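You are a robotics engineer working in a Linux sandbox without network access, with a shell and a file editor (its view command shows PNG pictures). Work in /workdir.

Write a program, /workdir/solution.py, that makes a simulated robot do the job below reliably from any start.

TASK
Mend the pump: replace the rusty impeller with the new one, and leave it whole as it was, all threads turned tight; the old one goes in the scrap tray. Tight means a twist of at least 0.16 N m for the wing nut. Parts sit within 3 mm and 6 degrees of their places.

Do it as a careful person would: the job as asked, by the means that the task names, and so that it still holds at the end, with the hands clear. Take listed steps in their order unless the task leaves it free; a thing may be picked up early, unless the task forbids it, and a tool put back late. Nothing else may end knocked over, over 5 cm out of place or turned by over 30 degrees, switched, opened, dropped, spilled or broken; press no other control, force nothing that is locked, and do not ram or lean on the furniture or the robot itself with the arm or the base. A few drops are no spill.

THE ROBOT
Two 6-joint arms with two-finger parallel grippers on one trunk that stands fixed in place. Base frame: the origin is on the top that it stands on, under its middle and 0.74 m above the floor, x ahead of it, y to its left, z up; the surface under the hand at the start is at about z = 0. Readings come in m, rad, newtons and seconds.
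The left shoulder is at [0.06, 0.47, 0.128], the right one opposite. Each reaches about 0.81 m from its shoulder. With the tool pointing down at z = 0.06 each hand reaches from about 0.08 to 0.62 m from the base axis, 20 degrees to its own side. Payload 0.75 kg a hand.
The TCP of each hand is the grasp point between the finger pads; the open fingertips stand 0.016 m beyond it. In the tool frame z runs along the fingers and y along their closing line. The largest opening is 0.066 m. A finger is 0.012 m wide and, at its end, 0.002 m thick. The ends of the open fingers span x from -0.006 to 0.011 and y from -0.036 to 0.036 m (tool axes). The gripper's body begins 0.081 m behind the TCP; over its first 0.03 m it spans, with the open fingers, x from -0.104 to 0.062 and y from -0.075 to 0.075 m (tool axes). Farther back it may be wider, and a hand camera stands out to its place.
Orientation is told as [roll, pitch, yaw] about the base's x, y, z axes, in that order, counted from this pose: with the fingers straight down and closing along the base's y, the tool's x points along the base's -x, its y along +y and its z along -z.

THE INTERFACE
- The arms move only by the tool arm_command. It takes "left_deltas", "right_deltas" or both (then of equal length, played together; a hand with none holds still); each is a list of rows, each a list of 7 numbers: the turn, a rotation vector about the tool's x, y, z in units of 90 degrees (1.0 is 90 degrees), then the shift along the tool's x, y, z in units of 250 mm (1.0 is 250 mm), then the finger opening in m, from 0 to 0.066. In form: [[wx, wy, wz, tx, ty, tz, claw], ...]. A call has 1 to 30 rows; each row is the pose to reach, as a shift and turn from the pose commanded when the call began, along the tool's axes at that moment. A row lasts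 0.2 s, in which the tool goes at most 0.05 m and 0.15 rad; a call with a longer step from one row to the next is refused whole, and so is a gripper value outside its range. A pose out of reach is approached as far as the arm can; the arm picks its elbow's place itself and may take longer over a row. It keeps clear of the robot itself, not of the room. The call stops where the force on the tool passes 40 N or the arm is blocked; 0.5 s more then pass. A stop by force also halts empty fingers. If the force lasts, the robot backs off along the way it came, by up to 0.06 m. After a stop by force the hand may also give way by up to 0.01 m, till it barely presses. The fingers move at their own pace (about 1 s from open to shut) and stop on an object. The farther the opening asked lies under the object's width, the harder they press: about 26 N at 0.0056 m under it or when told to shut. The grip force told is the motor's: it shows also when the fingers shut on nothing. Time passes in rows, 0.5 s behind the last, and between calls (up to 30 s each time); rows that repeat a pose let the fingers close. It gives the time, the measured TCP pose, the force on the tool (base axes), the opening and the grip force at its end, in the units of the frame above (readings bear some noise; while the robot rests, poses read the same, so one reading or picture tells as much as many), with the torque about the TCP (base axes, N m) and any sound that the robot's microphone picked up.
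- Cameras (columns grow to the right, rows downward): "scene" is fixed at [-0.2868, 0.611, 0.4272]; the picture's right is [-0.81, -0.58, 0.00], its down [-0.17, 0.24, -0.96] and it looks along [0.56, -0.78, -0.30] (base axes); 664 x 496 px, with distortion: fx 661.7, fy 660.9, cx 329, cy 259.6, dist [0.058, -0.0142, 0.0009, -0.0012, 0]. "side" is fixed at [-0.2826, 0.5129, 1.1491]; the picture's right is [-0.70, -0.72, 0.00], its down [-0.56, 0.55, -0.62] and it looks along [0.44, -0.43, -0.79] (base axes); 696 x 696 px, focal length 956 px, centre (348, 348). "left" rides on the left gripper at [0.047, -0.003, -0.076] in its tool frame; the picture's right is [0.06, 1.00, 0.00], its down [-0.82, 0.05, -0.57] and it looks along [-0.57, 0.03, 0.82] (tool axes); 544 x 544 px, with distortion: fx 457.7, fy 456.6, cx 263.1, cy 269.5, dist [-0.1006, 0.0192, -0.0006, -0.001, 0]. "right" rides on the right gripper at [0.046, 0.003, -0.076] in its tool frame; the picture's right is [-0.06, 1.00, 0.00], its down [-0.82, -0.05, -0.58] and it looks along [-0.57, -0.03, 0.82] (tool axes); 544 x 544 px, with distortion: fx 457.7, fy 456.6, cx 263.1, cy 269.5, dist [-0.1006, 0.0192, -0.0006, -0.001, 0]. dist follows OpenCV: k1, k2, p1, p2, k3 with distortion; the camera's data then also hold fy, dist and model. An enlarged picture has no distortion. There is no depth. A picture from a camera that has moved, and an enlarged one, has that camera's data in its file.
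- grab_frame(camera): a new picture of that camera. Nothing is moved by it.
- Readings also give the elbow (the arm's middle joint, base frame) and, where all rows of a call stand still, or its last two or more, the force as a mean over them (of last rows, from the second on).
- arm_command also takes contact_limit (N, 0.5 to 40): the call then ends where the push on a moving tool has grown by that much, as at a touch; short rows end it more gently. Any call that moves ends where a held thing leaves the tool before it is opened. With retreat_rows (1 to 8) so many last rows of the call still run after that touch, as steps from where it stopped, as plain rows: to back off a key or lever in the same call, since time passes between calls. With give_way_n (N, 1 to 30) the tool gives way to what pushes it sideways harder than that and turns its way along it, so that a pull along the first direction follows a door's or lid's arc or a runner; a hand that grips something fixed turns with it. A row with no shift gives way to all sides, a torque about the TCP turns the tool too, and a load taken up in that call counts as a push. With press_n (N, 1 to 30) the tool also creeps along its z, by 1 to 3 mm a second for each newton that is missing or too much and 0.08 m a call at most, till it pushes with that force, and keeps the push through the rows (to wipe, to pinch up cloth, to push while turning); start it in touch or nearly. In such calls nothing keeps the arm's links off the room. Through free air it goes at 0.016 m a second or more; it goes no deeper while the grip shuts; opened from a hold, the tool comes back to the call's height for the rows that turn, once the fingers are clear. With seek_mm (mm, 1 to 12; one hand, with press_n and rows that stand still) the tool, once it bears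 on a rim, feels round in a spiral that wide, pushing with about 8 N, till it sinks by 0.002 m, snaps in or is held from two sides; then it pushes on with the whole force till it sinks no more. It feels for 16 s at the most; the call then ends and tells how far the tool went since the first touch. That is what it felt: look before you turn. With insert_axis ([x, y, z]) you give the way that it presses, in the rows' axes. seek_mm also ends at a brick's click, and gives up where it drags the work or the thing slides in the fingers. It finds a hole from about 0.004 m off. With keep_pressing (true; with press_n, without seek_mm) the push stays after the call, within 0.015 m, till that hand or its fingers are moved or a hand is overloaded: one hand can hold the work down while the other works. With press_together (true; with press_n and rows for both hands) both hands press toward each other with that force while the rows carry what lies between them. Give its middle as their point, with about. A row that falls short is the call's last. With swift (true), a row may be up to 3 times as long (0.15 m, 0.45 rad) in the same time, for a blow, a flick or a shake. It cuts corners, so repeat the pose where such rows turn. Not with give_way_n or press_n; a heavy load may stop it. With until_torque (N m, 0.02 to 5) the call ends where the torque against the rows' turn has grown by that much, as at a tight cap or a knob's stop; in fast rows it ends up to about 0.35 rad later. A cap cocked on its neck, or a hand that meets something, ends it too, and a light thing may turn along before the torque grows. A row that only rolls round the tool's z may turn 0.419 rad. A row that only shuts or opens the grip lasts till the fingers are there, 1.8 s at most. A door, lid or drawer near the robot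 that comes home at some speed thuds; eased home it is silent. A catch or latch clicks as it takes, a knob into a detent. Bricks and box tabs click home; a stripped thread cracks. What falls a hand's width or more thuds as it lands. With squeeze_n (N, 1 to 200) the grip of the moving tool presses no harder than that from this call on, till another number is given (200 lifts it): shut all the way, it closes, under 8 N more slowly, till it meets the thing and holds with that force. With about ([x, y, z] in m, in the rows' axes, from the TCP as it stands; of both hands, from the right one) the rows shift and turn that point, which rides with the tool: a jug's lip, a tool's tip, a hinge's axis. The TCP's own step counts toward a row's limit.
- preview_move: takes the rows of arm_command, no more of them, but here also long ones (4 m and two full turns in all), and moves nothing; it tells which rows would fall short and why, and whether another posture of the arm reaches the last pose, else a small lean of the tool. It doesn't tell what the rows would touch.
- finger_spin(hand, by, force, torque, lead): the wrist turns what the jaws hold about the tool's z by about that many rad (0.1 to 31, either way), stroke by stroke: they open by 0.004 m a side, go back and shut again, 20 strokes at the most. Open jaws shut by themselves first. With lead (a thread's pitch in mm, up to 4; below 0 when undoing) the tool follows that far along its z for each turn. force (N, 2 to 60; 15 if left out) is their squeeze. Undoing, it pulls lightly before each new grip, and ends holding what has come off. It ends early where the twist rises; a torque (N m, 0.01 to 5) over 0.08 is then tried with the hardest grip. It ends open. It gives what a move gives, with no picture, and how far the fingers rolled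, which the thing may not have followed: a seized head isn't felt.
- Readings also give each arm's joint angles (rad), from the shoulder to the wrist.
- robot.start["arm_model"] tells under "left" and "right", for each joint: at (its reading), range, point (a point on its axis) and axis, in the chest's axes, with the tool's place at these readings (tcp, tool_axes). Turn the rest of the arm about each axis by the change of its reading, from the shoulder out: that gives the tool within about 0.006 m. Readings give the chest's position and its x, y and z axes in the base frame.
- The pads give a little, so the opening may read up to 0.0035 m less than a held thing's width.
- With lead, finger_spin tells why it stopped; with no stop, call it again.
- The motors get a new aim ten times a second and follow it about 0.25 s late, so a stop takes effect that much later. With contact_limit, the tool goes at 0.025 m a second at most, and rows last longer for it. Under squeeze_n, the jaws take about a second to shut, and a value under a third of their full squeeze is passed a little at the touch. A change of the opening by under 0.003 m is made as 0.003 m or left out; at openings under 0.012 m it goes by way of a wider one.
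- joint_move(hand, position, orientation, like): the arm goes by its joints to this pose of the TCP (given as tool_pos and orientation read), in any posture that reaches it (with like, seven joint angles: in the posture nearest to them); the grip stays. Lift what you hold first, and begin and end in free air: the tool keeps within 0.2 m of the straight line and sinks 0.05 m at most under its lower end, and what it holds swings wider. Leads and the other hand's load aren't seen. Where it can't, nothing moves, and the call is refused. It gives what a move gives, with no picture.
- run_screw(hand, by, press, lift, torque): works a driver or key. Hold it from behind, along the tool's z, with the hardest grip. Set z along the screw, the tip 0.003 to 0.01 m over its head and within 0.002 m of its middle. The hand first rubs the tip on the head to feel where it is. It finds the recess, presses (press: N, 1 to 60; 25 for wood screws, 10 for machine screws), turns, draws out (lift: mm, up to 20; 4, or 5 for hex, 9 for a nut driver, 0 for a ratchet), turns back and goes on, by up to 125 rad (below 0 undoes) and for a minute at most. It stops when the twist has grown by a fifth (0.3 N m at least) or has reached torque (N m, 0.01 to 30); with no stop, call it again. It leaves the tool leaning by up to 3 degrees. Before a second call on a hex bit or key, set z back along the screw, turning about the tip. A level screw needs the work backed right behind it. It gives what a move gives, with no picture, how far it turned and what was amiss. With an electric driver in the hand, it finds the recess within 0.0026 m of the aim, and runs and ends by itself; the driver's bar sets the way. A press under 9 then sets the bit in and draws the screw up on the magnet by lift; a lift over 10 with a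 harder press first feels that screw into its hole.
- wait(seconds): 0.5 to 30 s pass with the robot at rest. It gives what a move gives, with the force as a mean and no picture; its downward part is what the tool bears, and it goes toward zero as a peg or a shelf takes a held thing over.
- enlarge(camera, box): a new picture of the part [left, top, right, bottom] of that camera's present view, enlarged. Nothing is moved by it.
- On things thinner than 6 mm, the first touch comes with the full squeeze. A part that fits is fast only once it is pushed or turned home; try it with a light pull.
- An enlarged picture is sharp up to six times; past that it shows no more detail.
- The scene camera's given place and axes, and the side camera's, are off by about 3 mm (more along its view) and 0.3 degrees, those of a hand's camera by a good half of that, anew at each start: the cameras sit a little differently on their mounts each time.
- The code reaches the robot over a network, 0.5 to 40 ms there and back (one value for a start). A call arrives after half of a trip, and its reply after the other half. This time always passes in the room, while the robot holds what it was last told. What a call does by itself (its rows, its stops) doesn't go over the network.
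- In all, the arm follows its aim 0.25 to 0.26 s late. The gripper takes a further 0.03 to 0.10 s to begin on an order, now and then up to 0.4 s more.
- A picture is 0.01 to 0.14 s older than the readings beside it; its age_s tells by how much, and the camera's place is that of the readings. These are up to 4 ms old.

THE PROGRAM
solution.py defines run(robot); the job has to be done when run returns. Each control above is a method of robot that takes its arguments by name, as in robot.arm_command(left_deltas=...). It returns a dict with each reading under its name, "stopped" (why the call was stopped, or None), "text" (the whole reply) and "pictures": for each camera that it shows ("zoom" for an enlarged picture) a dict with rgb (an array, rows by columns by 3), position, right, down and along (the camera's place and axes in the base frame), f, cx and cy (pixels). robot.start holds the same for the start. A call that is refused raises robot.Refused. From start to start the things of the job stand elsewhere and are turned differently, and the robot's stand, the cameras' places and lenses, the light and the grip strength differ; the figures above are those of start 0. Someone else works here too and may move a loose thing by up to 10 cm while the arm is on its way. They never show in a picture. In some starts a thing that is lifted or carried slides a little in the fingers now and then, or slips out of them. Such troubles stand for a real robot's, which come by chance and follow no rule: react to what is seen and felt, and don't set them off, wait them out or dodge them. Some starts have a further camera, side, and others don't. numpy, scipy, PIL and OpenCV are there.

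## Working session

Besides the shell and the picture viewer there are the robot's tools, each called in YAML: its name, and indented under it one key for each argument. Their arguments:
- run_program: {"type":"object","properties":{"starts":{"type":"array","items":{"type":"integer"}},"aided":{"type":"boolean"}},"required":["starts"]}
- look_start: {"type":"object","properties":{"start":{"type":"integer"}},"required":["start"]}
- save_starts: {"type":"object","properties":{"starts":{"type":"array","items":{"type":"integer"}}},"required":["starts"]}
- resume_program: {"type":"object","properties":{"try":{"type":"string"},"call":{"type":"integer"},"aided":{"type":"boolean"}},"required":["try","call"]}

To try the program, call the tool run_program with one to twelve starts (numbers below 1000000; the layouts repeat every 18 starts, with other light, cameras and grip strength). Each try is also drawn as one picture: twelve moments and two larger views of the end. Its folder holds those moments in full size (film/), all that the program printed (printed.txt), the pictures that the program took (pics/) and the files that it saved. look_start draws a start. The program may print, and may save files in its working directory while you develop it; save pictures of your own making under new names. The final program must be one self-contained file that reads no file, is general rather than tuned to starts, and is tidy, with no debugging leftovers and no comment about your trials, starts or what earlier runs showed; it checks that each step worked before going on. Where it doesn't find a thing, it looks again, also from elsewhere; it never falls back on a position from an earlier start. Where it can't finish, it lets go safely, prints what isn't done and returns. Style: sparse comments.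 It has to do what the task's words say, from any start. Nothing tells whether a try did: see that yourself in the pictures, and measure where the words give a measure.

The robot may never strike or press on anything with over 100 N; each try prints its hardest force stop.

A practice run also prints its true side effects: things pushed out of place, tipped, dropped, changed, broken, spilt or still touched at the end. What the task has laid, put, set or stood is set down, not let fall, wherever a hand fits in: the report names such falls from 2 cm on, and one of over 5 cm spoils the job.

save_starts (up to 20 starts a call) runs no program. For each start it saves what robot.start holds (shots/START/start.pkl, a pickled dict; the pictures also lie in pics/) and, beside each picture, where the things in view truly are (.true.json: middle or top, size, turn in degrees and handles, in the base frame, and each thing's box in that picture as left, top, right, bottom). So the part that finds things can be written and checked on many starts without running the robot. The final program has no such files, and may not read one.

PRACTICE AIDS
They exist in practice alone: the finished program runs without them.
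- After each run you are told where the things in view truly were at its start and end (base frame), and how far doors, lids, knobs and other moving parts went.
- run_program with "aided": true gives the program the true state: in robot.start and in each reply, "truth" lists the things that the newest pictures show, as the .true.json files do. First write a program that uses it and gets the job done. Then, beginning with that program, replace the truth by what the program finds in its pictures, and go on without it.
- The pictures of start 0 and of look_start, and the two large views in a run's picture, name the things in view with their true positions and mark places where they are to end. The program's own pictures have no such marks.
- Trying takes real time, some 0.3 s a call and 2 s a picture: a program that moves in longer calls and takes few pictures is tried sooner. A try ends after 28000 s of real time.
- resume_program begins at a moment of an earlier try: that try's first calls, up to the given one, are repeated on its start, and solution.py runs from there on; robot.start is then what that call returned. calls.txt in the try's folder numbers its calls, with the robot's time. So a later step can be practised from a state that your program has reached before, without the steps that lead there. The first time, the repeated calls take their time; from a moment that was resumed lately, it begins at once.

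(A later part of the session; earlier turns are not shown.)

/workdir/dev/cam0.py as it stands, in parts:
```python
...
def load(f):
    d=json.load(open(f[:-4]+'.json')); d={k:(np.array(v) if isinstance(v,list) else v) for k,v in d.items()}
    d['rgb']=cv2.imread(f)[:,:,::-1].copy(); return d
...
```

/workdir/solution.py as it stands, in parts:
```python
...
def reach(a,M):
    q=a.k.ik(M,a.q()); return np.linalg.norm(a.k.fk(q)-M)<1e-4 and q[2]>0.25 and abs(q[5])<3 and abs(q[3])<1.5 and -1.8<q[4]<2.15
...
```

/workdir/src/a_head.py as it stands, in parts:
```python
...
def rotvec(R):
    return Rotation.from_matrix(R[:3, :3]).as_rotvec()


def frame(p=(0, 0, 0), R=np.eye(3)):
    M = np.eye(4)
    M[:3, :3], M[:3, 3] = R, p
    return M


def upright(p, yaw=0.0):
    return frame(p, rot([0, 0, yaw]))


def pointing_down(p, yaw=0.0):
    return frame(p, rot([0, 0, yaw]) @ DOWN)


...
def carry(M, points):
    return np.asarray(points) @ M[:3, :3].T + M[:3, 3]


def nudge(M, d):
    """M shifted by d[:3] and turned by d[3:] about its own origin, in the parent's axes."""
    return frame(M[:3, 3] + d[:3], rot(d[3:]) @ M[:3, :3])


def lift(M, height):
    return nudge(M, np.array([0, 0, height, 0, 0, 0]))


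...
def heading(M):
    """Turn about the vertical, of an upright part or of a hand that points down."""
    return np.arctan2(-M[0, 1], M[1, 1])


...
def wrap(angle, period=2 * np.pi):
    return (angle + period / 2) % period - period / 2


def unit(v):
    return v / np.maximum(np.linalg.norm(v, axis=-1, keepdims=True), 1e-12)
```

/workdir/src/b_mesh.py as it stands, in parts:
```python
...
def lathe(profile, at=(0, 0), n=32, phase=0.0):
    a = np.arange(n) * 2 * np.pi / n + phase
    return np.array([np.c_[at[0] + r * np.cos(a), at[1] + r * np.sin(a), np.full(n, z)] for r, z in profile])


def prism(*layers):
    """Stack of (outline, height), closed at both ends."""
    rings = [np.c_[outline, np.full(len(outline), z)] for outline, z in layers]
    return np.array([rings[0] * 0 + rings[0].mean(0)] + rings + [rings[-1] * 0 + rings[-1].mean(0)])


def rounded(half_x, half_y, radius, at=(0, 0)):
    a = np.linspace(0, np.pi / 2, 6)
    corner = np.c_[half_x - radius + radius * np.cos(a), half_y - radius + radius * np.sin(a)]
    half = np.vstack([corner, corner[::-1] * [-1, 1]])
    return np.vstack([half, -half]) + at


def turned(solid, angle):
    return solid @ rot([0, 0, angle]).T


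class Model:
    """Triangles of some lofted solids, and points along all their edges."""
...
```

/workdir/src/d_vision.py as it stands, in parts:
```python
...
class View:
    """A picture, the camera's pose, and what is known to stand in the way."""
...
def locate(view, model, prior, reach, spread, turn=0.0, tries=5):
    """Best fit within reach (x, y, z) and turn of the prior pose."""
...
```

View /workdir/start0/pics/000_side.png

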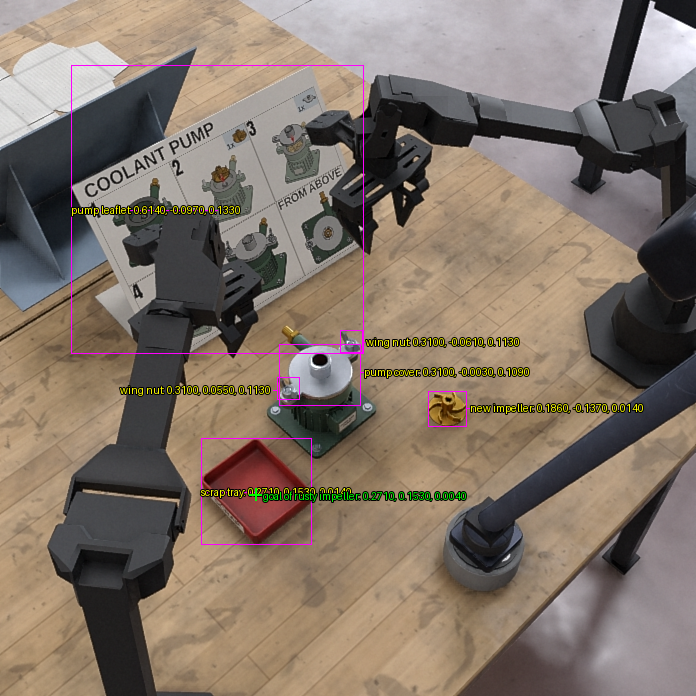

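View /workdir/start0/pics/000_right.png

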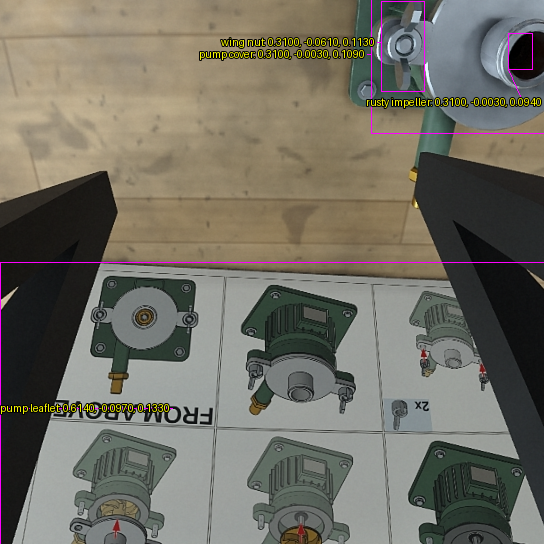

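```bash
cd /workdir; cat dev/t3.py dev/t4.py dev/t5.py dev/an2.py; ls shots/0 shots/0/pics; cat shots/0/pics/*side*.true.json; python3 -c "
import pickle
s=pickle.load(open('shots/0/start.pkl','rb'))
for k,v in s.items():
    if k!='pictures': print(k,v)
"
```

```text
exec(open('dev/L.py').read())
D={s:pickle.load(open(f'runs/008_start{s}/pics.pkl','rb')) for s in (0,1,7)}
obs=[];meta=[]
for s,i,p,sc in pickle.load(open('dev/fits1.pkl','rb')):
    l=D[s][0][i]; v=View(l['pic']); v.lab=None; v.blockers=[(Model(fingers(G,l['r'][l['h']+'_width']+0*0.002),4),tool(l['r'],l['h']))]
    if sc>0.24 and sc<1: obs.append([v,p,()]); meta.append((s,i))
free='px py pr pz bx by wr wz tx ty tz0 tz1 hr hz0 lw ly lr lz0 oy oz orad ox ox2 ohex ob ox3 cz0 cc cw cy cr nr ni nz nc br bz0 bz1 ur uz uc ui wt w0z w1x w1z w2x w2z w3z w4x w4z w5x w5z w6z'.split()
sp=[1,1,1,1,1,1]
bundle(closed,obs[::3],'px py pz bx by oy oz ox ox2 ox3 orad'.split(),2.0,[10,8,6,5,4],sp)
M=Model(closed(G),2.0)
for o in obs: o[1]=Fit(o[0],M,o[1],o[1],sp,(8,6,4,3,2,2)).pose
bundle(closed,obs,free,1.5,[3,3,2.5,2,2,1.5,1.5,1.5],sp)
M=Model(closed(G),2.0)
sheet([overlay(o[0],[(M,o[1])]) for o in obs[18:24:4]],2,size=800)
exec(open('dev/L.py').read())
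Mc=Model([x-[0,0,100] for x in closed(G)],2.0); c=frame([0,0,0.1]); out=[]
for s in (0,1,7):
    L,st=pickle.load(open(f'runs/008_start{s}/pics.pkl','rb'))
    P=[t['centre'] for t in things(st['truth']) if t['name']=='pump cover'][0]
    for i,l in enumerate(L):
        if l['tag']!='view': continue
        v=View(l['pic']); F=Model(fingers(G,l['r'][l['h']+'_width']),4); Tl=tool(l['r'],l['h']); v.blockers=[(F,Tl)]
        pr=upright([P[0],P[1],0.1])
        f=locate(v,Mc,pr,(.02,.02,.012),[.02,.02,.02,.1,.1,.1],0.1)
        f=Fit(v,Mc,f.pose,pr,[.02,.02,.02,.1,.1,.1],(9,6,4,3,2,1.5))
        out.append(dict(s=s,h=l['h'],r=l['r'],cam=v.pose,pose=f.pose,score=f.score,info=f.information,P=pr,model=st['arm_model'],cmd=l['cmd']))
print(np.sort([o['score'] for o in out])[:20])
pickle.dump(out,open('dev/fits2.pkl','wb'))
exec(open('dev/L.py').read())
sys.path.insert(0,'dev'); from kin0 import Kin,J6
from scipy.optimize import least_squares
O=pickle.load(open('dev/fits2.pkl','rb'))
def grav(k,q):
    M,J=k.fk(q,True); a=q[1]; b=q[1]+q[3-1]; 
    return M,J
for s in (0,1,7):
  for h in ('left','right'):
    os_=[o for o in O if o['s']==s and o['h']==h and o['score']>0.3]
    k=Kin({'arm_model':os_[0]['model'],'chest position':[0,0,.128]},h)
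    A=[];y=[];Q=[]
    for o in os_:
        T=tool(o['r'],h); q=k.ik(T,np.array(o['r'][h+'_joint angles'])[J6]); M,J=k.fk(q,True)
        true=o['P']@inv(o['pose'])@T
        e=gap(true,T); R=T[:3,:3]; qc=k.ik(o['cmd'],q)
        A.append((q,J,R,qc)); y.append(e)
    y=np.array(y); W=np.array([1e3]*3+[300]*3)
    def fit(name,feat):
        X=np.vstack([feat(*a)*W[:,None] for a in A]); Y=(y*W).ravel()
        p=np.linalg.solve(X.T@X+np.eye(X.shape[1])*30,X.T@Y); r=(Y-X@p).reshape(-1,6)/W*[1e3,1e3,1e3,57.3,57.3,57.3]
        print('  %-8s'%name,'rms',np.sqrt((r**2).mean(0)).round(2),'p',(p*1e3).round(1))
    print(s,h,len(os_),'mean',(y.mean(0)*[1e3,1e3,1e3,57.3,57.3,57.3]).round(1),'std',(y.std(0)*[1e3,1e3,1e3,57.3,57.3,57.3]).round(2))
    cam=lambda R:np.vstack([R,np.zeros((3,3))])*0.3
    fit('off',lambda q,J,R,qc:np.c_[J,cam(R)])
    fit('off+sag',lambda q,J,R,qc:np.c_[J,cam(R),J[:,1]*J[2,1]*2,J[:,2]*J[2,2]*3,J[:,4]*J[2,4]*5,J[:,3]*J[2,3]*5])
    fit('+base',lambda q,J,R,qc:np.c_[J,cam(R),J[:,1]*J[2,1]*2,J[:,2]*J[2,2]*3,J[:,4]*J[2,4]*5,J[:,3]*J[2,3]*5,np.eye(6)])
    fit('+lash',lambda q,J,R,qc:np.c_[J,cam(R),J[:,1]*J[2,1]*2,J[:,2]*J[2,2]*3,J[:,4]*J[2,4]*5,J[:,3]*J[2,3]*5,J*np.sign(qc-q+[0,.018,.015,0,0,0])])
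import sys,glob; sys.path.insert(0,'dev')
from kin0 import *
np.set_printoptions(linewidth=200,suppress=True,precision=1)
ALL=[]
for f in sorted(glob.glob('runs/011*/log.pkl')):
  out,st=pickle.load(open(f,'rb'))
  for h,log in out.items():
    k=Kin(st,h); Q=np.array([np.array(l['r'][h+'_joint angles'])[J6] for l in log]); C=np.array([k.ik(l['cmd'],q) for l,q in zip(log,Q)])
    dq=np.diff(Q,axis=0); lag=(Q-C)[1:]; Q=Q[1:]
    Js=np.array([k.fk(q,True)[1] for q in Q]); line=f[5:16]+' '+h[0]
    for j in range(6):
        m=np.abs(dq[:,j])>0.0025; X=np.c_[np.ones(len(Q)),-np.sign(dq[:,j])]
        if j==1: X=np.c_[-Js[:,2,1]*2-0,X[:,1],np.ones(len(Q))*0]
        p=np.linalg.lstsq(X[m],lag[m,j],rcond=None)[0]; line+=' | %5.1f %4.1f (%.1f)'%(p[0]*1e3,p[1]*1e3,np.std(lag[m,j]-X[m]@p)*1e3)
    print(line); ALL.append((Q,dq,lag,Js))
Q,dq,lag,Js=[np.concatenate(x) for x in zip(*ALL)]
for j in (1,2):
    m=np.abs(dq[:,j])>0.0025; s=-np.sign(dq[:,j]); r=-Js[:,2,j]
    X=np.c_[r*0+1,r,s,s*r]; p=np.linalg.lstsq(X[m],lag[m,j],rcond=None)[0]; print(j,p*1e3,np.std(lag[m,j]-X[m]@p)*1e3,r.min()*1e3,r.max()*1e3)
for j in range(6):
    for lo,hi in((.001,.0025),(.0025,.006),(.006,.015),(.015,.04),(.04,9)):
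        m=(np.abs(dq[:,j])>lo)&(np.abs(dq[:,j])<=hi); c={1:None,2:None}
        base=np.zeros(len(Q))
        if j in(1,2):
            r=-Js[:,2,j]; mm=np.abs(dq[:,j])>0.0025; X=np.c_[r*0+1,r,-np.sign(dq[:,j])]; base=X[:,:2]@np.linalg.lstsq(X[mm],lag[mm,j],rcond=None)[0][:2]
        x=-(lag[m,j]-base[m])*np.sign(dq[m,j])*1e3
        print('J%d %4.1f+-%.1f n=%d'%(j+1,x.mean(),x.std(),m.sum()),end='; ')
    print()
shots/0:
pics
start.pkl

shots/0/pics:
000_left.json
000_left.png
000_left.true.json
000_right.json
000_right.png
000_right.true.json
000_scene.json
000_scene.png
000_scene.true.json
000_side.json
000_side.png
000_side.true.json
{"time_s": 0.0, "things": [{"name": "new impeller", "centre": [0.186, -0.137, 0.014], "size": [0.056, 0.056, 0.028], "yaw": 3.0, "tilt": 0, "foot_top_z": [0.0, 0.028], "box": [428, 391, 466, 426]}, {"name": "pump cover", "centre": [0.31, -0.003, 0.109], "size": [0.138, 0.088, 0.034], "yaw": -90.0, "tilt": 0, "foot_top_z": [0.092, 0.126], "box": [279, 344, 360, 405]}, {"name": "wing nut", "centre": [0.31, 0.055, 0.113], "size": [0.017, 0.039, 0.022], "yaw": -90.0, "tilt": 0, "foot_top_z": [0.102, 0.124], "box": [277, 377, 299, 399]}, {"name": "wing nut", "centre": [0.31, -0.061, 0.113], "size": [0.017, 0.039, 0.022], "yaw": -90.0, "tilt": 0, "foot_top_z": [0.102, 0.124], "box": [340, 330, 362, 352]}, {"name": "rusty impeller", "centre": [0.31, -0.003, 0.094], "size": [0.056, 0.056, 0.028], "yaw": -90.0, "tilt": 0, "foot_top_z": [0.08, 0.108]}, {"name": "scrap", "top": [0.271, 0.153, 0.004], "size": [0.108, 0.088], "yaw": 179.0}, {"name": "scrap tray", "centre": [0.271, 0.153, 0.014], "size": [0.12, 0.1, 0.028], "yaw": 179.0, "tilt": 0, "foot_top_z": [0.0, 0.028], "box": [201, 438, 311, 544]}, {"name": "pump leaflet", "centre": [0.614, -0.097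, 0.133], "size": [0.42, 0.193, 0.265], "yaw": -93.0, "tilt": 0, "foot_top_z": [0.0, 0.265], "box": [71, 65, 363, 353]}]}stopped None
text time_s: 0.0
left_tool_pos: [0.3146, 0.1619, 0.2739]
left_orientation: [0.016, 0.012, -0.003]
left_contact_force: [0.2, 0.0, 0.5]
left_torque: [-0.05, 0.0, -0.01]
left_width: 0.066
left_grip_force: 0.0
left_joint angles: [0.88, 0.171, 0.0, 1.199, 0.0, 1.792, 0.876]
left_elbow: [0.13, 0.385, 0.4139]
right_tool_pos: [0.3269, -0.1328, 0.274]
right_orientation: [-0.016, 0.012, 0.007]
right_contact_force: [-0.2, -0.2, -0.9]
right_torque: [0.0, 0.0, 0.0]
right_width: 0.066
right_grip_force: 0.1
right_joint angles: [0.901, 0.293, 0.0, 1.023, 0.0, 1.847, 0.894]
right_elbow: [0.149, -0.3569, 0.398]
chest position: [-0.0002, 0.0, 0.128]
chest axes: [[1.0, -0.0002, 0.0], [0.0002, 1.0, 0.0], [0.0, 0.0, 1.0]]
time_s 0.0
left_tool_pos [0.3146, 0.1619, 0.2739]
left_orientation [0.016, 0.012, -0.003]
left_contact_force [0.2, 0.0, 0.5]
left_torque [-0.05, 0.0, -0.01]
left_width 0.066
left_grip_force 0.0
left_joint angles [0.88, 0.171, 0.0, 1.199, 0.0, 1.792, 0.876]
left_elbow [0.13, 0.385, 0.4139]
right_tool_pos [0.3269, -0.1328, 0.274]
right_orientation [-0.016, 0.012, 0.007]
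right_contact_force [-0.2, -0.2, -0.9]
right_torque [0.0, 0.0, 0.0]
right_width 0.066
right_grip_force 0.1
right_joint angles [0.901, 0.293, 0.0, 1.023, 0.0, 1.847, 0.894]
right_elbow [0.149, -0.3569, 0.398]
chest position [-0.0002, 0.0, 0.128]
chest axes [[1.0, -0.0002, 0.0], [0.0002, 1.0, 0.0], [0.0, 0.0, 1.0]]
arm_model {'left': {'at': [0.88052, 0.17052, 0.00017, 1.19904, 0.0, 1.79263, 0.87616], 'range': [[-3.05433, 3.05433], [-1.81514, 1.22173], [0.0, 0.0], [0.03491, 3.10669], [-3.05433, 3.05433], [-1.8326, 2.19911], [-3.05433, 3.05433]], 'point': [[0.06, 0.47, -0.048], [0.06, 0.47, 0.0], [0.06, 0.47, 0.0], [0.1298, 0.3855, 0.2856], [0.2546, 0.2344, 0.3256], [0.317, 0.1589, 0.3456], [0.3156, 0.1605, 0.2408]], 'axis': [[0.0, 0.0, -1.0], [0.771, 0.6368, 0.0], [0.0, 0.0, 0.0], [0.771, 0.6368, 0.0], [-0.624, 0.7555, -0.1999], [0.771, 0.6368, -0.0001], [0.0131, -0.0158, 0.9998]], 'slides': [False, False, False, False, False, False, False], 'tcp': [0.3144, 0.162, 0.1459], 'tool_axes': [[-0.9999, 0.0034, 0.0124], [0.0036, 0.9999, 0.0157], [-0.0123, 0.0158, -0.9998]]}, 'right': {'at': [0.90146, 0.29322, 0.0, 1.02259, -0.0007, 1.84621, 0.89308], 'range': [[-3.05433, 3.05433], [-1.81514, 1.22173], [0.0, 0.0], [0.03491, 3.10669], [-3.05433, 3.05433], [-1.8326, 2.19911], [-3.05433, 3.05433]], 'point': [[0.06, -0.47, -0.048], [0.06, -0.47, 0.0], [0.06, -0.47, 0.0], [0.1492, -0.3573, 0.27], [0.2693, -0.2055, 0.3205], [0.3293, -0.1296, 0.3457], [0.328, -0.1313, 0.241]], 'axis': [[0.0, 0.0, 1.0], [-0.7842, 0.6205, 0.0], [0.0, 0.0, 0.0], [-0.7842, 0.6205, 0.0], [0.6004, 0.7589, 0.2522], [-0.7841, 0.6206, -0.0006], [-0.0122, -0.0165, -0.9998]], 'slides': [False, False, False, False, False, False, False], 'tcp': [0.3269, -0.1329, 0.146], 'tool_axes': [[-0.9999, -0.0074, 0.0115], [-0.0076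, 0.9998, -0.0164], [-0.0114, -0.0165, -0.9998]]}}
```

```bash
cd /workdir; cat > src/c_parts.py <<'EOF'
def eared(radius, half, reach, corner):
    a = np.linspace(-1, 1, 21) * np.arccos(half / radius)
    side = np.vstack([radius * np.c_[np.cos(a), np.sin(a)], rounded(half, reach, corner)[:12]])
    return np.vstack([side, -side])


def pump_solids():
    """Origin on the table under the shaft, x along the outlet, y through the studs."""
    plate, box = rounded(56, 62, 10), rounded(10, 20, 2, (-45.5, 0))
    outlet = [lathe([(0, 36), (9.5, 36), (9.5, 76)], (-22, 84), 24),
              lathe([(0, 75), (11.8, 75), (11.8, 80.5), (0, 80.5)], (-22, 84), 6),
              lathe([(6.3, 79.5), (6.3, 99), (0, 99)], (-22, 84), 24)]
    solids = [prism((plate, 0), (plate, 6)), prism((box, 19), (box, 49)),
              lathe([(0, 5), (40, 5), (40, 58), (25, 58), (25, 70)]),
              lathe([(0, 70), (44, 70), (44, 96), (0, 96)], n=48)] + [s[..., [2, 0, 1]] for s in outlet]
    for side in (1, -1):
        lug = rounded(11, 14, 10.5, (0, side * 55))
        solids += [prism((lug, 83), (lug, 95.8))]
        solids += [lathe([(7, 5), (7, 7.5), (0, 7.5)], (x, side * 50), 20) for x in (44, -44)]
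    return solids


def cover_solids():
    """Origin in the middle of the plate's underside."""
    plate, top = eared(44, 11, 69, 7.2), eared(43, 10, 68, 6.2)
    neck = [(14.9, 4), (14.9, 25), (16, 26.1), (16, 26.9), (14.9, 28), (14.9, 29.3), (14.4, 29.8), (10.8, 29.8), (10.8, 4)]
    return [prism((plate, 0), (plate, 5), (top, 6)), lathe(neck)]


def nut_solids():
    """Origin in the middle of the underside, wings along x."""
    outline = np.array([(7, 2.6), (13.25, 5.3), (19.4, 13.8), (19.4, 19.1), (16.1, 22.3), (10.9, 20.1), (6.5, 11.8)])
    wing = prism((outline, -1.75), (outline, 1.75))[..., [0, 2, 1]]
    hub = lathe([(4.1, 0), (8.3, 0), (8.3, 10.8), (7.9, 11.2), (4.1, 11.2), (4.1, 0)], n=24)
    return [hub, wing, turned(wing, np.pi)]


def finger_model(opening):
    """Both fingers, in the tool's axes."""
    layers = [(-1.4, 8.6, 0.23, 2.0, 16), (-16.9, 16.8, 4.44, 22.8, -28), (-28, 27.9, 6, 27.4, -45)]
    finger = prism(*[(np.array([(a, i), (b, i), (b, o), (a, o)]) + [0, opening / MM / 2], z) for a, b, i, o, z in layers])
    return Model([finger, finger * [1, -1, 1]], 1.0, creases=False)


RIM = 96 * MM
STUD = 58 * MM
MIDDLE = 100 * MM
CLOSED_PUMP = Model([s - [0, 0, 100] for s in pump_solids() + [s + [0, 0, 96] for s in cover_solids()]
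                     + [s + [0, y, 102] for s in nut_solids() for y in (58, -58)]], 2.0)
COVERED_PUMP = Model([s - [0, 0, 100] for s in pump_solids() + [s + [0, 0, 96] for s in cover_solids()]], 2.0)
OPEN_PUMP = Model([s - [0, 0, 100] for s in pump_solids()], 2.0)
COVER = Model(cover_solids(), 1.5, np.pi)
NUT = Model(nut_solids(), 0.6, np.pi)


EOF
cat > src/e_arm.py <<'EOF'
# ---------------------------------------------------------------- arms

class Link:
    """The robot, and its newest readings."""

    def __init__(self, robot):
        self.robot, self.start, self.now = robot, robot.start, robot.start

    def do(self, control, **arguments):
        self.now = getattr(self.robot, control)(**arguments)
        return self.now

    def picture(self, camera):
        return self.robot.grab_frame(camera=camera)["pictures"][camera]


class Arm:
    """One arm, moved in true poses: joint errors are learnt from pictures, sag and friction are fed forward."""

    JOINTS = [0, 1, 3, 4, 5, 6]
    FRICTION = np.array([5.0, 11.0, 7.5, 2.3, 2.5, 6.0]) * 1e-3
    STILL = np.array([0.9, 1.5, 2.0, 2.0, 2.0, 4.0]) * 1e-3
    # Spreads of the errors: joint zeros, joint flex under the weight, the arm's base, the camera's mount.
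    SPREAD = np.array([.012, .015, .015, .035, .035, .05] + [1e-6, .02, .03, .05, .05, 1e-6]
                      + [.004, .004, .002, .002, .002, .015] + [.0004] * 3 + [.003] * 3)

    def __init__(self, link, side):
        self.link, self.side = link, side
        model = link.start["arm_model"][side]
        chest = [0, 0, link.start["chest position"][2]]
        self.zero = np.array(model["at"])[self.JOINTS]
        self.range = np.array(model["range"])[self.JOINTS]
        self.points = np.array(model["point"])[self.JOINTS] + chest
        self.axes = unit(np.array(model["axis"])[self.JOINTS])
        self.home = frame(np.add(model["tcp"], chest), Rotation.from_matrix(np.transpose(model["tool_axes"])).as_matrix())
        self.mount = inv(self.reading) @ View(link.start["pictures"][side]).pose
        self.errors, self.anchor, self.sightings = np.zeros(24), np.zeros(3), []
        self.command, self.opening, self.held = self.reading, self.read("width"), None

    def read(self, name):
        return self.link.now[f"{self.side}_{name}"]

    @property
    def reading(self):
        return frame(self.read("tool_pos"), Rotation.from_euler("xyz", self.read("orientation")).as_matrix() @ DOWN)

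    @property
    def joints(self):
        return self.solve(self.reading, np.array(self.read("joint angles"))[self.JOINTS], self.nominal)

    @property
    def pose(self):
        return self.actual(self.joints)[0]

    def nominal(self, q):
        """Tool pose and Jacobian of the arm as drawn."""
        M, axes, points = np.eye(4), [], []
        for axis, point, angle in zip(self.axes, self.points, q - self.zero):
            axes.append(M[:3, :3] @ axis)
            points.append(carry(M, point))
            R = rot(axis * angle)
            M = M @ frame(point - R @ point, R)
        M = M @ self.home
        return M, np.vstack([np.cross(axes, M[:3, 3] - points).T, np.transpose(axes)])

    def actual(self, q):
        M, J = self.nominal(q + self.errors[:6] + self.errors[6:12] * self.nominal(q)[1][2])
        return nudge(frame(self.anchor), self.errors[12:18]) @ frame(-self.anchor) @ M, J

    def solve(self, M, q, model=None):
        for _ in range(40):
            pose, J = (model or self.actual)(q)
            miss = gap(M, pose)
            if np.abs(miss).max() < 1e-5:
                break
            step = np.linalg.solve(J.T @ J + 1e-6 * np.eye(6), J.T @ miss)
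            q = q + step * min(1, 0.4 / np.abs(step).max())
        return q

    def posture(self, M):
        """Joint angles for a pose that points roughly down, or None if it is out of easy reach."""
        q = self.zero.copy()
        q[5] += self.axes[5, 2] * wrap(heading(M) - heading(self.home))
        q = self.solve(M, q)
        room = np.minimum(q - self.range[:, 0], self.range[:, 1] - q)
        return q if np.abs(gap(M, self.actual(q)[0])).max() < 1e-4 and room.min() > 0.08 and room[2] > 0.3 else None

    def sag(self, q):
        return np.array([0, -6.6 - 57.5 * self.nominal(q)[1][2, 1], 13, 0, -1, 0]) * 1e-3

    def send(self, poses, **options):
        """Command these nominal poses, one a row."""
        path = [self.command]
        for M in poses:
            start, step = path[-1], gap(M, path[-1])
            roll = np.linalg.norm((inv(start) @ M)[:3, 2:] - [[0, 0], [0, 0], [1, 0]]) < 1e-9
            n = int(max(np.linalg.norm(step[:3]) / 0.048, np.linalg.norm(step[3:]) / (0.41 if roll else 0.145))) + 1
            path += [nudge(start, step * k / n) for k in range(1, n)] + [M]
        for i in range(1, len(path), 30):
            steps = [inv(self.command) @ M for M in path[i:i + 30]]
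            rows = [[*(rotvec(D) / (np.pi / 2)).tolist(), *(D[:3, 3] / 0.25).tolist(), float(self.opening)] for D in steps]
            self.link.do("arm_command", **{self.side + "_deltas": rows}, **options)
            self.command = path[i:i + 30][-1]
            if self.link.now["stopped"]:
                self.command = self.nominal(self.joints - self.sag(self.joints))[0]
                return False
        return True

    def jump(self, M):
        """A move by the joints, through free air. It also tells the program again what the arm is aiming at."""
        q = self.solve(M, self.joints)
        self.command = self.nominal(q - self.sag(q))[0]
        self.link.do("joint_move", hand=self.side, position=self.command[:3, 3].tolist(),
                     orientation=Rotation.from_matrix(self.command[:3, :3] @ DOWN).as_euler("xyz").tolist(),
                     like=np.insert(q, 2, 0).tolist())

    def move(self, *targets, step=0.03, **options):
        """Straight lines through these poses."""
        q, start, rows = self.joints, self.pose, []
        for M in targets:
            span = gap(M, start)
            n = int(max(np.linalg.norm(span[:3]) / step, np.linalg.norm(span[3:]) / 0.12)) + 1
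            for k in range(1, n + 1):
                goal = self.solve(nudge(start, span * k / n), q)
                way = np.sign(goal - q) * (np.abs(goal - q) > self.STILL / n)
                q = goal
                rows.append(self.nominal(q + way * self.FRICTION - self.sag(q))[0])
            start = M
        return self.send(rows, **options)

    def settle(self, M, within=0.6 * MM, height=1.5 * MM, tries=12):
        """Creep up on a pose against the joints' friction."""
        goal = self.solve(M, self.joints)
        extra, last = np.zeros(6), np.zeros(6)
        for _ in range(tries):
            miss = gap(M, self.pose)
            if np.linalg.norm(miss[:2]) < within and abs(miss[2]) < height and np.abs(miss[3:]).max() < 0.015:
                return True
            q = self.joints
            way = np.sign(goal - q) * (np.abs(goal - q) > self.STILL)
            extra = np.where(way == last, np.clip(extra + 0.7 * (goal - q), -0.012, 0.012), 0) * np.abs(way)
            last = way
            self.send([self.nominal(np.where(way != 0, goal + way * self.FRICTION + extra, q) - self.sag(q))[0]])
        return False

    def roll(self, angle, step=0.4, **options):
        n = int(abs(angle) / step) + 1
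        return self.send([self.command @ upright((0, 0, 0), angle * k / n) for k in range(1, n + 1)], **options)

    def grip(self, opening, **options):
        self.opening = opening
        self.send([self.command], **options)
        return self.read("width")

    def look(self):
        view = View(self.link.picture(self.side), self.pose @ self.mount @ nudge(np.eye(4), np.zeros(6)))
        view.joints = self.joints
        view.blockers = [(finger_model(self.read("width")), self.pose)]
        return view

    def find_fingers(self):
        """Correct the camera's mount by where the fingers show."""
        view = self.look()
        (fingers, pose), view.blockers = view.blockers[0], []
        fit = Fit(view, fingers, pose, pose, [0.002] * 3 + [1e-4] * 3, (12, 9, 6, 4, 3, 2, 1.5, 1.5))
        if fit.score > 0.3:
            self.mount = inv(fit.pose) @ view.pose
        return fit

    def learn(self, view, fit, truth):
        """Take in one more sighting of the pump, whose pose is truth, and estimate the arm's errors anew."""
        noise = 6 * np.linalg.inv(fit.information + np.eye(6)) + np.diag([0.25 * MM] * 3 + [0.1 * DEG] * 3) ** 2
        self.sightings.append((view.joints, self.mount @ inv(view.pose) @ fit.pose, np.linalg.inv(noise)))
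        self.anchor = truth[:3, 3]
        for _ in range(4):
            H, b = np.diag(self.SPREAD ** -2.0), -self.errors * self.SPREAD ** -2.0
            for q, seen, weight in self.sightings:
                tool, J = self.actual(q)
                pump = tool @ nudge(np.eye(4), self.errors[18:]) @ seen
                lever = np.eye(6)
                lever[:3, 3:] = np.cross(np.eye(3), pump[:3, 3] - tool[:3, 3]).T
                A = np.hstack([lever @ J, lever @ J * J[2], np.eye(6), lever @ np.kron(np.eye(2), tool[:3, :3])])
                miss = gap(truth, pump)
                weight = weight / (1 + (miss @ weight @ miss / 30 if len(self.sightings) > 3 and _ else 0))
                H, b = H + A.T @ weight @ A, b + A.T @ weight @ miss
            self.errors = self.errors + np.linalg.solve(H, b)


EOF
python3 - <<'EOF'
import re
s=open('/workdir/src/e_arm.py').read()
s=s.replace("self.pose @ self.mount @ nudge(np.eye(4), np.zeros(6)))","self.pose @ nudge(np.eye(4), self.errors[18:]) @ self.mount)")
open('/workdir/src/e_arm.py','w').write(s)
EOF
cat > dev/x.py <<'EOF'
import pickle,time
np.set_printoptions(linewidth=200,suppress=True,precision=2)
PICS=[]
def mm(d): return (np.array(d)*[1e3,1e3,1e3,57.3,57.3,57.3][:len(d)]).round(2)
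def truth(r,name):
    t=r.get('truth'); t=t['things'] if isinstance(t,dict) else t
    return [x for x in t if x['name']==name]
def tru(link,name,cam='scene'):
    r=link.robot.grab_frame(camera=cam); return [(x['centre'],x['yaw'],x['tilt']) for x in truth(r,name)]
def show(a,tag=''):
    r=a.link.now; P=a.pose
    print(tag,'t=%.1f'%r['time_s'],(P[:3,3]*1e3).round(1),'yaw %.1f'%(heading(P)*57.3),'F',a.read('contact_force'),'T',a.read('torque'),'w',a.read('width'),a.read('grip_force'),r['stopped'] or '', [l for l in r['text'].split('\n') if 'sound' in l] or '')
def snap(a,tag=''):
    r=a.link.robot.grab_frame(camera=a.side)
    PICS.append(dict(tag=tag,h=a.side,pic=r['pictures'][a.side],tool=a.pose,cam=a.pose@nudge(np.eye(4),a.errors[18:])@a.mount,w=a.read('width'),truth=r.get('truth')))
def dump(**k): pickle.dump((PICS,k),open('pics.pkl','wb'))
def viewpose(a,P,dist,yaw,elev,up=0.0):
    al=rot([0,0,yaw])@rot([0,np.radians(35-elev),0])@DOWN@a.mount[:3,2]
    R=rot([0,0,yaw])@rot([0,np.radians(35-elev-up),0])@DOWN
    return frame(np.array(P)-al*dist-R@a.mount[:3,3],R)
def calib(a,P,model=None):
    model=model or CLOSED_PUMP; sg=1 if a.side=='left' else -1
    for k,(dx,dy,z,yaw) in enumerate([(0.0,0.05,0.22,0),(0.0,0.06,0.2,-0.9),(0.03,0.03,0.18,0.6),(0.02,0.04,0.17,0),(-0.0,0.06,0.16,-1.4)]):
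        M=pointing_down(P[:3,3]*[1,1,0]+[dx-0.03,sg*dy,z],sg*yaw)
        while a.posture(M) is None: M[1,3]+=sg*0.01
        a.move(M); v=a.look()
        f=locate(v,model,P,(.02,.02,.012) if k<2 else (.006,.006,.004),[.02,.02,.02,.1,.1,.1],0.1 if k<2 else 0.03)
        f=Fit(v,model,f.pose,P,[.02,.02,.02,.1,.1,.1],(9,6,4,3,2,1.5))
        print('cal',k,'score %.2f share %.2f'%(f.score,f.share),mm(gap(f.pose,P)),'move err',mm(gap(a.pose,M)))
        if f.score>0.28: a.learn(v,f,P)
    print((a.errors*1e3).round(1))
EOF
cat > mk.sh <<'EOF'
#!/bin/bash
cd /workdir; cat src/[a-e]_*.py "$@" > solution.py
EOF
chmod +x mk.sh
cat > dev/e1.py <<'EOF'
def unscrew(a,N):
    """N: nut pose (bottom centre, wings along x)"""
    yaw=wrap(heading(N),np.pi)
    G=pointing_down(N[:3,3]+[0,0,0.018],yaw)
    a.grip(0.05); a.move(lift(G,0.045)); a.settle(lift(G,0.045),1*MM); a.move(G,step=0.01); print('settled',a.settle(G),mm(gap(a.pose,G)))
    sg=1 if a.side=='right' else -1
    if a.side=='left': a.roll(np.pi)
    for i in range(20):
        a.grip(0); a.roll(-np.pi); show(a,'stroke %d'%i)
        if i>=11:
            z=a.pose[2,3]; c=a.command; a.send([lift(c,0.01)]*3); dz=a.pose[2,3]-z; show(a,' pull %.1f'%(dz*1e3))
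            if dz>0.005: break
            a.send([c])
        a.grip(0.05); a.roll(np.pi); G=lift(G,0.000625); a.settle(frame(G[:3,3],G[:3,:3]@rot([0,0,np.pi*(a.side=='left')])),1*MM,tries=3)
    a.move(lift(a.pose,0.04)); snap(a,'nut held')
def run(robot):
    link=Link(robot); L,R=Arm(link,'left'),Arm(link,'right')
    c=truth(robot.start,'pump cover')[0]['centre']; P=upright([c[0],c[1],MIDDLE])
    park={L:pointing_down([0.25,0.40,0.25]),R:pointing_down([0.25,-0.40,0.25])}
    for a in (L,R):
        a.jump(park[a]); a.grip(0); a.grip(0.04); m=a.mount; f=a.find_fingers(); print('fingers',f.score,mm(gap(a.mount,m))); a.grip(0.066)
    for a,sg in ((L,1),(R,-1)):
        calib(a,P)
        unscrew(a,upright([c[0],c[1]+sg*STUD,0.102]))
        a.move(lift(a.pose,0.02))
        S=pointing_down([0.14,sg*0.24,0.018],0); a.move(lift(S,0.15),lift(S,0.02)); a.settle(lift(S,0.01),2*MM); a.move(lift(S,-0.001),step=0.004); show(a,'down'); a.grip(0.04); a.move(lift(S,0.04)); snap(a,'nut down')
        a.move(lift(S,0.2),park[a])
    dump()
EOF
./mk.sh dev/x.py dev/e1.py; python3 - <<'EOF'
import json,glob
for s in range(18):
    d={}
    for f in glob.glob(f'/workdir/shots/{s}/pics/*.true.json'):
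        for t in json.load(open(f))['things']: d[t['name']]=t
    print(s,[(k[:9],d[k]['centre'][:2],d[k]['yaw']) for k in ('pump cover','new impeller','scrap tray','pump leaflet') if k in d], 'side' if glob.glob(f'/workdir/shots/{s}/pics/*side*') else '')
EOF
```

```text
0 [('pump cove', [0.31, -0.003], -90.0), ('new impel', [0.186, -0.137], 3.0), ('scrap tra', [0.271, 0.153], 179.0), ('pump leaf', [0.614, -0.097], -93.0)] side
1 [('pump cove', [0.26, -0.053], -90.0), ('new impel', [0.395, -0.327], 28.0), ('scrap tra', [0.265, 0.163], -22.0), ('pump leaf', [0.565, 0.075], -90.0)] side
2 [('pump cove', [0.26, -0.053], -90.0), ('new impel', [0.282, -0.158], 107.0), ('scrap tra', [0.171, 0.138], -105.0), ('pump leaf', [0.477, -0.063], -101.0)] side
3 [('pump cove', [0.31, -0.003], -90.0), ('new impel', [0.384, -0.203], 8.0), ('scrap tra', [0.381, 0.133], -93.0), ('pump leaf', [0.605, -0.098], -96.0)] side
4 [('pump cove', [0.31, -0.053], -90.0), ('new impel', [0.199, -0.182], -134.0), ('scrap tra', [0.384, 0.069], -2.0), ('pump leaf', [0.591, 0.037], -94.0)] side
5 [('pump cove', [0.31, -0.003], -90.0), ('new impel', [0.275, -0.156], -112.0), ('scrap tra', [0.356, 0.206], -82.0), ('pump leaf', [0.592, -0.075], -79.0)] side
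6 [('pump cove', [0.26, 0.047], -90.0), ('new impel', [0.426, -0.166], 174.0), ('scrap tra', [0.261, 0.18], 156.0), ('pump leaf', [0.48, 0.173], -81.0)] side
7 [('pump cove', [0.26, 0.047], -90.0), ('new impel', [0.264, -0.212], -18.0), ('scrap tra', [0.168, 0.194], -55.0), ('pump leaf', [0.565, 0.125], -90.0)] side
8 [('pump cove', [0.31, 0.047], -90.0), ('new impel', [0.298, -0.086], 179.0), ('scrap tra', [0.406, 0.245], -117.0), ('pump leaf', [0.602, 0.105], -89.0)] side
9 [('pump cove', [0.26, 0.047], -90.0), ('new impel', [0.17, 0.108], -170.0), ('scrap tra', [0.232, 0.259], -109.0), ('pump leaf', [0.509, 0.116], -81.0)] side
10 [('pump cove', [0.26, 0.047], -90.0), ('new impel', [0.27, -0.074], -132.0), ('scrap tra', [0.326, 0.185], -75.0), ('pump leaf', [0.551, -0.066], -94.0)] side
11 [('pump cove', [0.21, -0.003], -90.0), ('new impel', [0.289, -0.258], 50.0), ('scrap tra', [0.299, 0.235], -120.0), ('pump leaf', [0.5, -0.032], -93.0)] side
12 [('pump cove', [0.26, 0.047], -90.0), ('new impel', [0.332, -0.186], -106.0), ('scrap tra', [0.21, 0.21], 153.0), ('pump leaf', [0.524, 0.171], -80.0)] side
13 [('pump cove', [0.31, -0.003], -90.0), ('new impel', [0.292, -0.136], -80.0), ('scrap tra', [0.294, 0.17], -44.0), ('pump leaf', [0.533, 0.049], -75.0)] side
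14 [('pump cove', [0.26, -0.053], -90.0), ('new impel', [0.171, -0.005], 34.0), ('scrap tra', [0.242, 0.119], -101.0), ('pump leaf', [0.537, 0.045], -89.0)] side
15 [('pump cove', [0.31, -0.003], -90.0), ('new impel', [0.351, -0.184], 114.0), ('scrap tra', [0.273, 0.158], -138.0), ('pump leaf', [0.543, -0.042], -91.0)] side
16 [('pump cove', [0.31, -0.003], -90.0), ('new impel', [0.312, -0.116], -33.0), ('scrap tra', [0.389, 0.122], 172.0), ('pump leaf', [0.611, -0.133], -85.0)] side
17 [('pump cove', [0.16, 0.047], -90.0), ('new impel', [0.202, -0.237], -44.0), ('scrap tra', [0.164, 0.281], -76.0), ('pump leaf', [0.383, 0.071], -90.0)] side
```

run_program:
  starts: [0]
  aided: true

```text
start 0: the program ran to its end; ended at 322 s after 228 calls; force stops 0; side effects: none; picture: runs/013_start0/film.png
truly, at the start (base frame, m): new impeller middle [0.186, -0.137, 0.014], turned 3.0 degrees; pump cover middle [0.31, -0.003, 0.109], turned -90.0 degrees; wing nut middle [0.31, 0.055, 0.113], turned -90.0 degrees; wing nut middle [0.31, -0.061, 0.113], turned -90.0 degrees; rusty impeller middle [0.31, -0.003, 0.094], turned -90.0 degrees; scrap top [0.271, 0.153, 0.004], turned 179.0 degrees; scrap tray middle [0.271, 0.153, 0.014], turned 179.0 degrees; pump leaflet middle [0.614, -0.097, 0.133], turned -93.0 degrees
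truly, at the end (base frame, m): new impeller middle [0.186, -0.137, 0.014], turned 3.0 degrees; pump cover middle [0.31, -0.003, 0.109], turned -90.0 degrees; wing nut middle [0.144, 0.238, 0.011], turned 77.0 degrees; wing nut middle [0.139, -0.239, 0.011], turned -97.0 degrees; scrap top [0.271, 0.153, 0.004], turned 179.0 degrees; scrap tray middle [0.271, 0.153, 0.014], turned 179.0 degrees
 0.1 F [-0.6, 3.7, 18.4] T [0.22, 0.1, -0.09] w 0.0161 25.2  
cal 0 score 0.42 share 0.91 [ 6.54 -7.28  0.   -1.35 -0.68 -3.66] move err [-2.1  -0.7   1.5   0.11 -0.11  0.11]
cal 1 score 0.41 share 1.00 [ 0.26 -0.85 -0.34 -0.04 -0.04 -0.05] move err [-0.27  0.53  0.96  0.12  0.07  0.06]
cal 2 score 0.48 share 0.63 [-0.87  0.68  0.11 -0.37 -0.12 -0.11] move err [ 0.65 -0.75  3.16  0.16 -0.32  0.23]
cal 3 score 0.43 share 0.62 [-0.07 -0.15 -0.06 -0.23 -0.13 -0.02] move err [ 0.76 -0.44  0.4   0.2  -0.06 -0.27]
cal 4 score 0.37 share 0.92 [ 0.07 -0.47  0.17  0.1  -0.1   0.05] move err [ 0.7   0.41  0.21  0.17 -0.14 -0.1 ]
[ -3.2   2.6  -5.5  24.2  -7.2 -66.7   0.    0.2   6.3  -0.9  -6.4  -0.   -0.6  -1.7  -1.4   0.7  -0.2  -2.8  -0.5   0.1   0.   -0.4  -0.9  -0.2]
settled True [ 0.07 -0.02  1.16 -0.03 -0.1   0.04]
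stroke 0 t=209.3 [310.9 -60.8 121.1] yaw 179.3 F [2.9, 5.2, 0.0] T [0.04, -0.11, -0.06] w 0.0155 25.9  
stroke 1 t=217.4 [311.2 -60.9 121.2] yaw 178.9 F [-0.7, 0.8, 2.7] T [0.1, 0.05, -0.1] w 0.0155 25.9  
stroke 2 t=224.9 [310.  -60.7 121.9] yaw 178.9 F [-1.4, -0.7, 0.0] T [0.15, -0.08, -0.12] w 0.0155 26.2  
stroke 3 t=231.6 [309.2 -60.7 124.5] yaw 178.9 F [-3.3, -3.1, 2.1] T [0.16, 0.0, -0.09] w 0.0155 26.2  
stroke 4 t=240.5 [308.9 -60.7 125.5] yaw 179.5 F [-1.7, -3.7, 2.9] T [0.16, -0.05, -0.08] w 0.0155 25.8  
stroke 5 t=248.0 [311.6 -60.8 124. ] yaw 178.9 F [2.5, 3.9, 0.4] T [-0.13, 0.07, -0.09] w 0.0155 25.9  
stroke 6 t=256.9 [310.  -60.8 126. ] yaw 179.4 F [-1.8, -0.7, 7.4] T [0.0, 0.07, -0.1] w 0.0155 25.9  
stroke 7 t=264.5 [310.3 -60.8 125.1] yaw 178.5 F [0.9, 3.1, -0.2] T [-0.12, 0.1, -0.13] w 0.0155 25.6  
stroke 8 t=272.0 [310.7 -60.8 125.8] yaw 179.0 F [1.2, 2.0, 4.2] T [-0.07, 0.03, -0.1] w 0.0155 26.0  
stroke 9 t=279.2 [309.3 -60.6 128.6] yaw 178.9 F [-1.7, -2.4, 3.5] T [0.04, 0.06, -0.1] w 0.0155 26.1  
stroke 10 t=286.8 [311.4 -60.7 127.1] yaw 179.2 F [2.1, 5.3, 1.8] T [-0.2, 0.02, -0.13] w 0.0155 26.3  
stroke 11 t=294.2 [310.1 -60.6 127.8] yaw 178.7 F [-2.1, -4.5, 3.4] T [0.11, -0.02, -0.05] w 0.0155 26.5  
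 pull 0.2 t=295.3 [310.2 -60.6 127.9] yaw 179.1 F [-2.6, -5.3, -11.8] T [0.25, -0.07, -0.07] w 0.0155 26.1  
stroke 12 t=304.2 [310.1 -61.3 127.4] yaw 179.3 F [1.6, 4.9, 0.1] T [0.08, -0.03, -0.07] w 0.0158 26.1  
 pull 5.5 t=305.3 [309.1 -64.1 132.9] yaw 179.7 F [0.0, 0.9, -3.2] T [0.07, -0.03, -0.05] w 0.0158 26.3  
down t=316.4 [ 140.7 -238.8   17.9] yaw -0.1 F [-1.5, -0.9, 11.6] T [-0.06, 0.01, -0.03] w 0.0158 26.3
```

```bash
cd /workdir; head -40 runs/013_start0/printed.txt; ls runs/013_start0; tail -3 runs/013_start0/calls.txt
```

```text
fingers 0.47441808653446943 [ 1.35  1.05 -2.64 -0.   -0.    0.  ]
fingers 0.5735377451299614 [-1.38  0.02  0.23 -0.    0.    0.  ]
cal 0 score 0.34 share 0.71 [ -2.85 -10.44   4.17  -2.91   0.36   2.33] move err [-0.5   2.    1.   -0.11  0.06  0.  ]
cal 1 score 0.36 share 1.00 [-0.23  1.03 -0.32 -0.21  0.08 -0.07] move err [ 1.1  -0.84  1.99 -0.38 -0.24  0.15]
cal 2 score 0.38 share 0.60 [-0.04 -0.32 -0.4   0.08  0.06  0.07] move err [-0.61  0.37  2.08 -0.12  0.03 -0.06]
cal 3 score 0.36 share 0.63 [-0.22  0.36  0.15  0.19 -0.21 -0.11] move err [ 0.83 -0.77  0.83 -0.06 -0.29 -0.02]
cal 4 score 0.37 share 0.94 [ 0.33 -0.06  0.33  0.1  -0.12 -0.01] move err [ 1.03 -0.03  1.47 -0.15 -0.14  0.06]
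[ -0.2   7.5  -3.7 -29.4  39.6 -43.9   0.   -0.2  12.4   0.3  13.9  -0.    1.6  -2.7  -0.1   0.1   0.1  -0.8  -0.4   0.    0.   -1.2  -1.2   0.2]
settled True [ 0.24  0.04  1.14  0.04 -0.2  -0.05]
stroke 0 t=38.4 [308.8  55.1 121.3] yaw -0.7 F [-0.6, -1.1, 0.5] T [0.0, -0.02, -0.1] w 0.0155 25.7  
stroke 1 t=45.1 [309.   55.1 122.1] yaw -0.9 F [-0.2, -0.3, 1.0] T [0.08, -0.01, -0.09] w 0.0155 26.5  
stroke 2 t=52.0 [309.6  55.2 122.7] yaw -0.9 F [1.5, -2.5, 4.4] T [0.22, 0.03, -0.07] w 0.0155 25.9  
stroke 3 t=58.6 [309.2  55.2 122.9] yaw -0.9 F [-0.3, -0.1, 2.2] T [0.18, 0.03, -0.06] w 0.0155 26.3  
stroke 4 t=65.1 [309.8  55.3 123.4] yaw -0.9 F [-1.0, -0.8, 1.6] T [0.12, -0.12, -0.07] w 0.0155 25.8  
stroke 5 t=71.8 [309.   55.3 123.4] yaw -1.1 F [1.3, -2.7, 6.6] T [0.35, 0.0, -0.08] w 0.0155 25.8  
stroke 6 t=78.7 [310.3  55.1 123.7] yaw -1.0 F [-0.7, 0.5, 3.1] T [0.09, -0.12, -0.07] w 0.0158 25.5  
stroke 7 t=85.8 [310.   55.1 124.1] yaw -1.0 F [0.6, -1.3, 3.7] T [0.26, -0.02, -0.08] w 0.0158 26.0  
stroke 8 t=93.1 [309.6  55.1 126.9] yaw -1.1 F [-4.7, 6.1, -0.1] T [-0.1, -0.13, -0.07] w 0.0158 26.5  
stroke 9 t=102.5 [309.   55.3 126.4] yaw -0.4 F [0.1, -0.8, 2.6] T [0.13, 0.13, -0.07] w 0.0158 25.9  
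stroke 10 t=111.4 [308.5  55.5 126.8] yaw -0.4 F [-2.1, 1.3, -0.2] T [-0.05, 0.05, -0.06] w 0.0158 26.3  
stroke 11 t=118.7 [310.1  55.1 128.3] yaw -1.1 F [0.0, 2.1, 0.0] T [-0.04, -0.13, -0.05] w 0.0158 26.3  
 pull 0.1 t=119.8 [310.1  55.3 128.4] yaw -0.6 F [-1.8, 4.1, -15.4] T [-0.23, -0.21, -0.02] w 0.0158 25.7  
stroke 12 t=128.6 [309.5  55.7 126.7] yaw -0.5 F [2.1, -3.6, 0.4] T [0.02, 0.05, -0.04] w 0.0158 25.9  
 pull 3.8 t=129.8 [308.8  58.4 130.6] yaw -0.2 F [-1.7, 2.0, -3.3] T [-0.08, 0.03, -0.06] w 0.0158 26.1  
stroke 13 t=139.7 [309.3  55.7 128.5] yaw -0.7 F [0.4, -1.8, -0.7] T [0.02, 0.07, -0.04] w 0.0158 25.9  
 pull 3.7 t=140.8 [308.   58.3 132.3] yaw -0.2 F [-0.8, 2.4, -3.3] T [-0.07, -0.02, -0.07] w 0.0158 26.1  
stroke 14 t=150.4 [310.   54.6 130. ] yaw -0.8 F [3.5, -5.4, 4.4] T [0.13, 0.1, -0.05] w 0.0158 25.9  
 pull 2.8 t=151.6 [309.4  56.4 132.8] yaw -0.4 F [0.0, -0.6, -3.0] T [-0.11, -0.07, -0.03] w 0.0158 25.8  
stroke 15 t=159.0 [309.9  55.5 129.6] yaw -0.8 F [-0.2, -0.8, -0.6] T [-0.01, -0.02, -0.06] w 0.0158 26.3  
 pull 3.4 t=160.1 [308.4  57.8 133. ] yaw -0.1 F [-1.1, 2.1, -1.6] T [-0.06, -0.1, -0.06] w 0.0158 25.9  
stroke 16 t=169.9 [309.6  55.6 131.2] yaw -0.6 F [0.8, -2.2, 0.0] T [0.07, 0.01, -0.05] w 0.0158 26.3  
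 pull 5.2 t=171.1 [308.8  56.6 136.4] yaw -0.3 F [-0.2, 0.6, -3.2] T [-0.08, -0.06, -0.08] w 0.0158 25.9  
down t=178.0 [140.7 237.3  20.5] yaw 0.1 F [-0.6, 3.7, 18.4] T [0.22, 0.1, -0.09] w 0.0161 25.2  
cal 0 score 0.42 share 0.91 [ 6.54 -7.28  0.   -1.35 -0.68 -3.66] move err [-2.1  -0.7   1.5   0.11 -0.11  0.11]
cal 1 score 0.41 share 1.00 [ 0.26 -0.85 -0.34 -0.04 -0.04 -0.05] move err [-0.27  0.53  0.96  0.12  0.07  0.06]
cal 2 score 0.48 share 0.63 [-0.87  0.68  0.11 -0.37 -0.12 -0.11] move err [ 0.65 -0.75  3.16  0.16 -0.32  0.23]
cal 3 score 0.43 share 0.62 [-0.07 -0.15 -0.06 -0.23 -0.13 -0.02] move err [ 0.76 -0.44  0.4   0.2  -0.06 -0.27]
cal 4 score 0.37 share 0.92 [ 0.07 -0.47  0.17  0.1  -0.1   0.05] move err [ 0.7   0.41  0.21  0.17 -0.14 -0.1 ]
[ -3.2   2.6  -5.5  24.2  -7.2 -66.7   0.    0.2   6.3  -0.9  -6.4  -0.   -0.6  -1.7  -1.4   0.7  -0.2  -2.8  -0.5   0.1   0.   -0.4  -0.9  -0.2]
settled True [ 0.07 -0.02  1.16 -0.03 -0.1   0.04]
calls.txt
film
film.png
pics
pics.pkl
printed.txt
solution.py
226 318.4 s arm_command
227 318.5 s grab_frame
228 321.6 s arm_command
```

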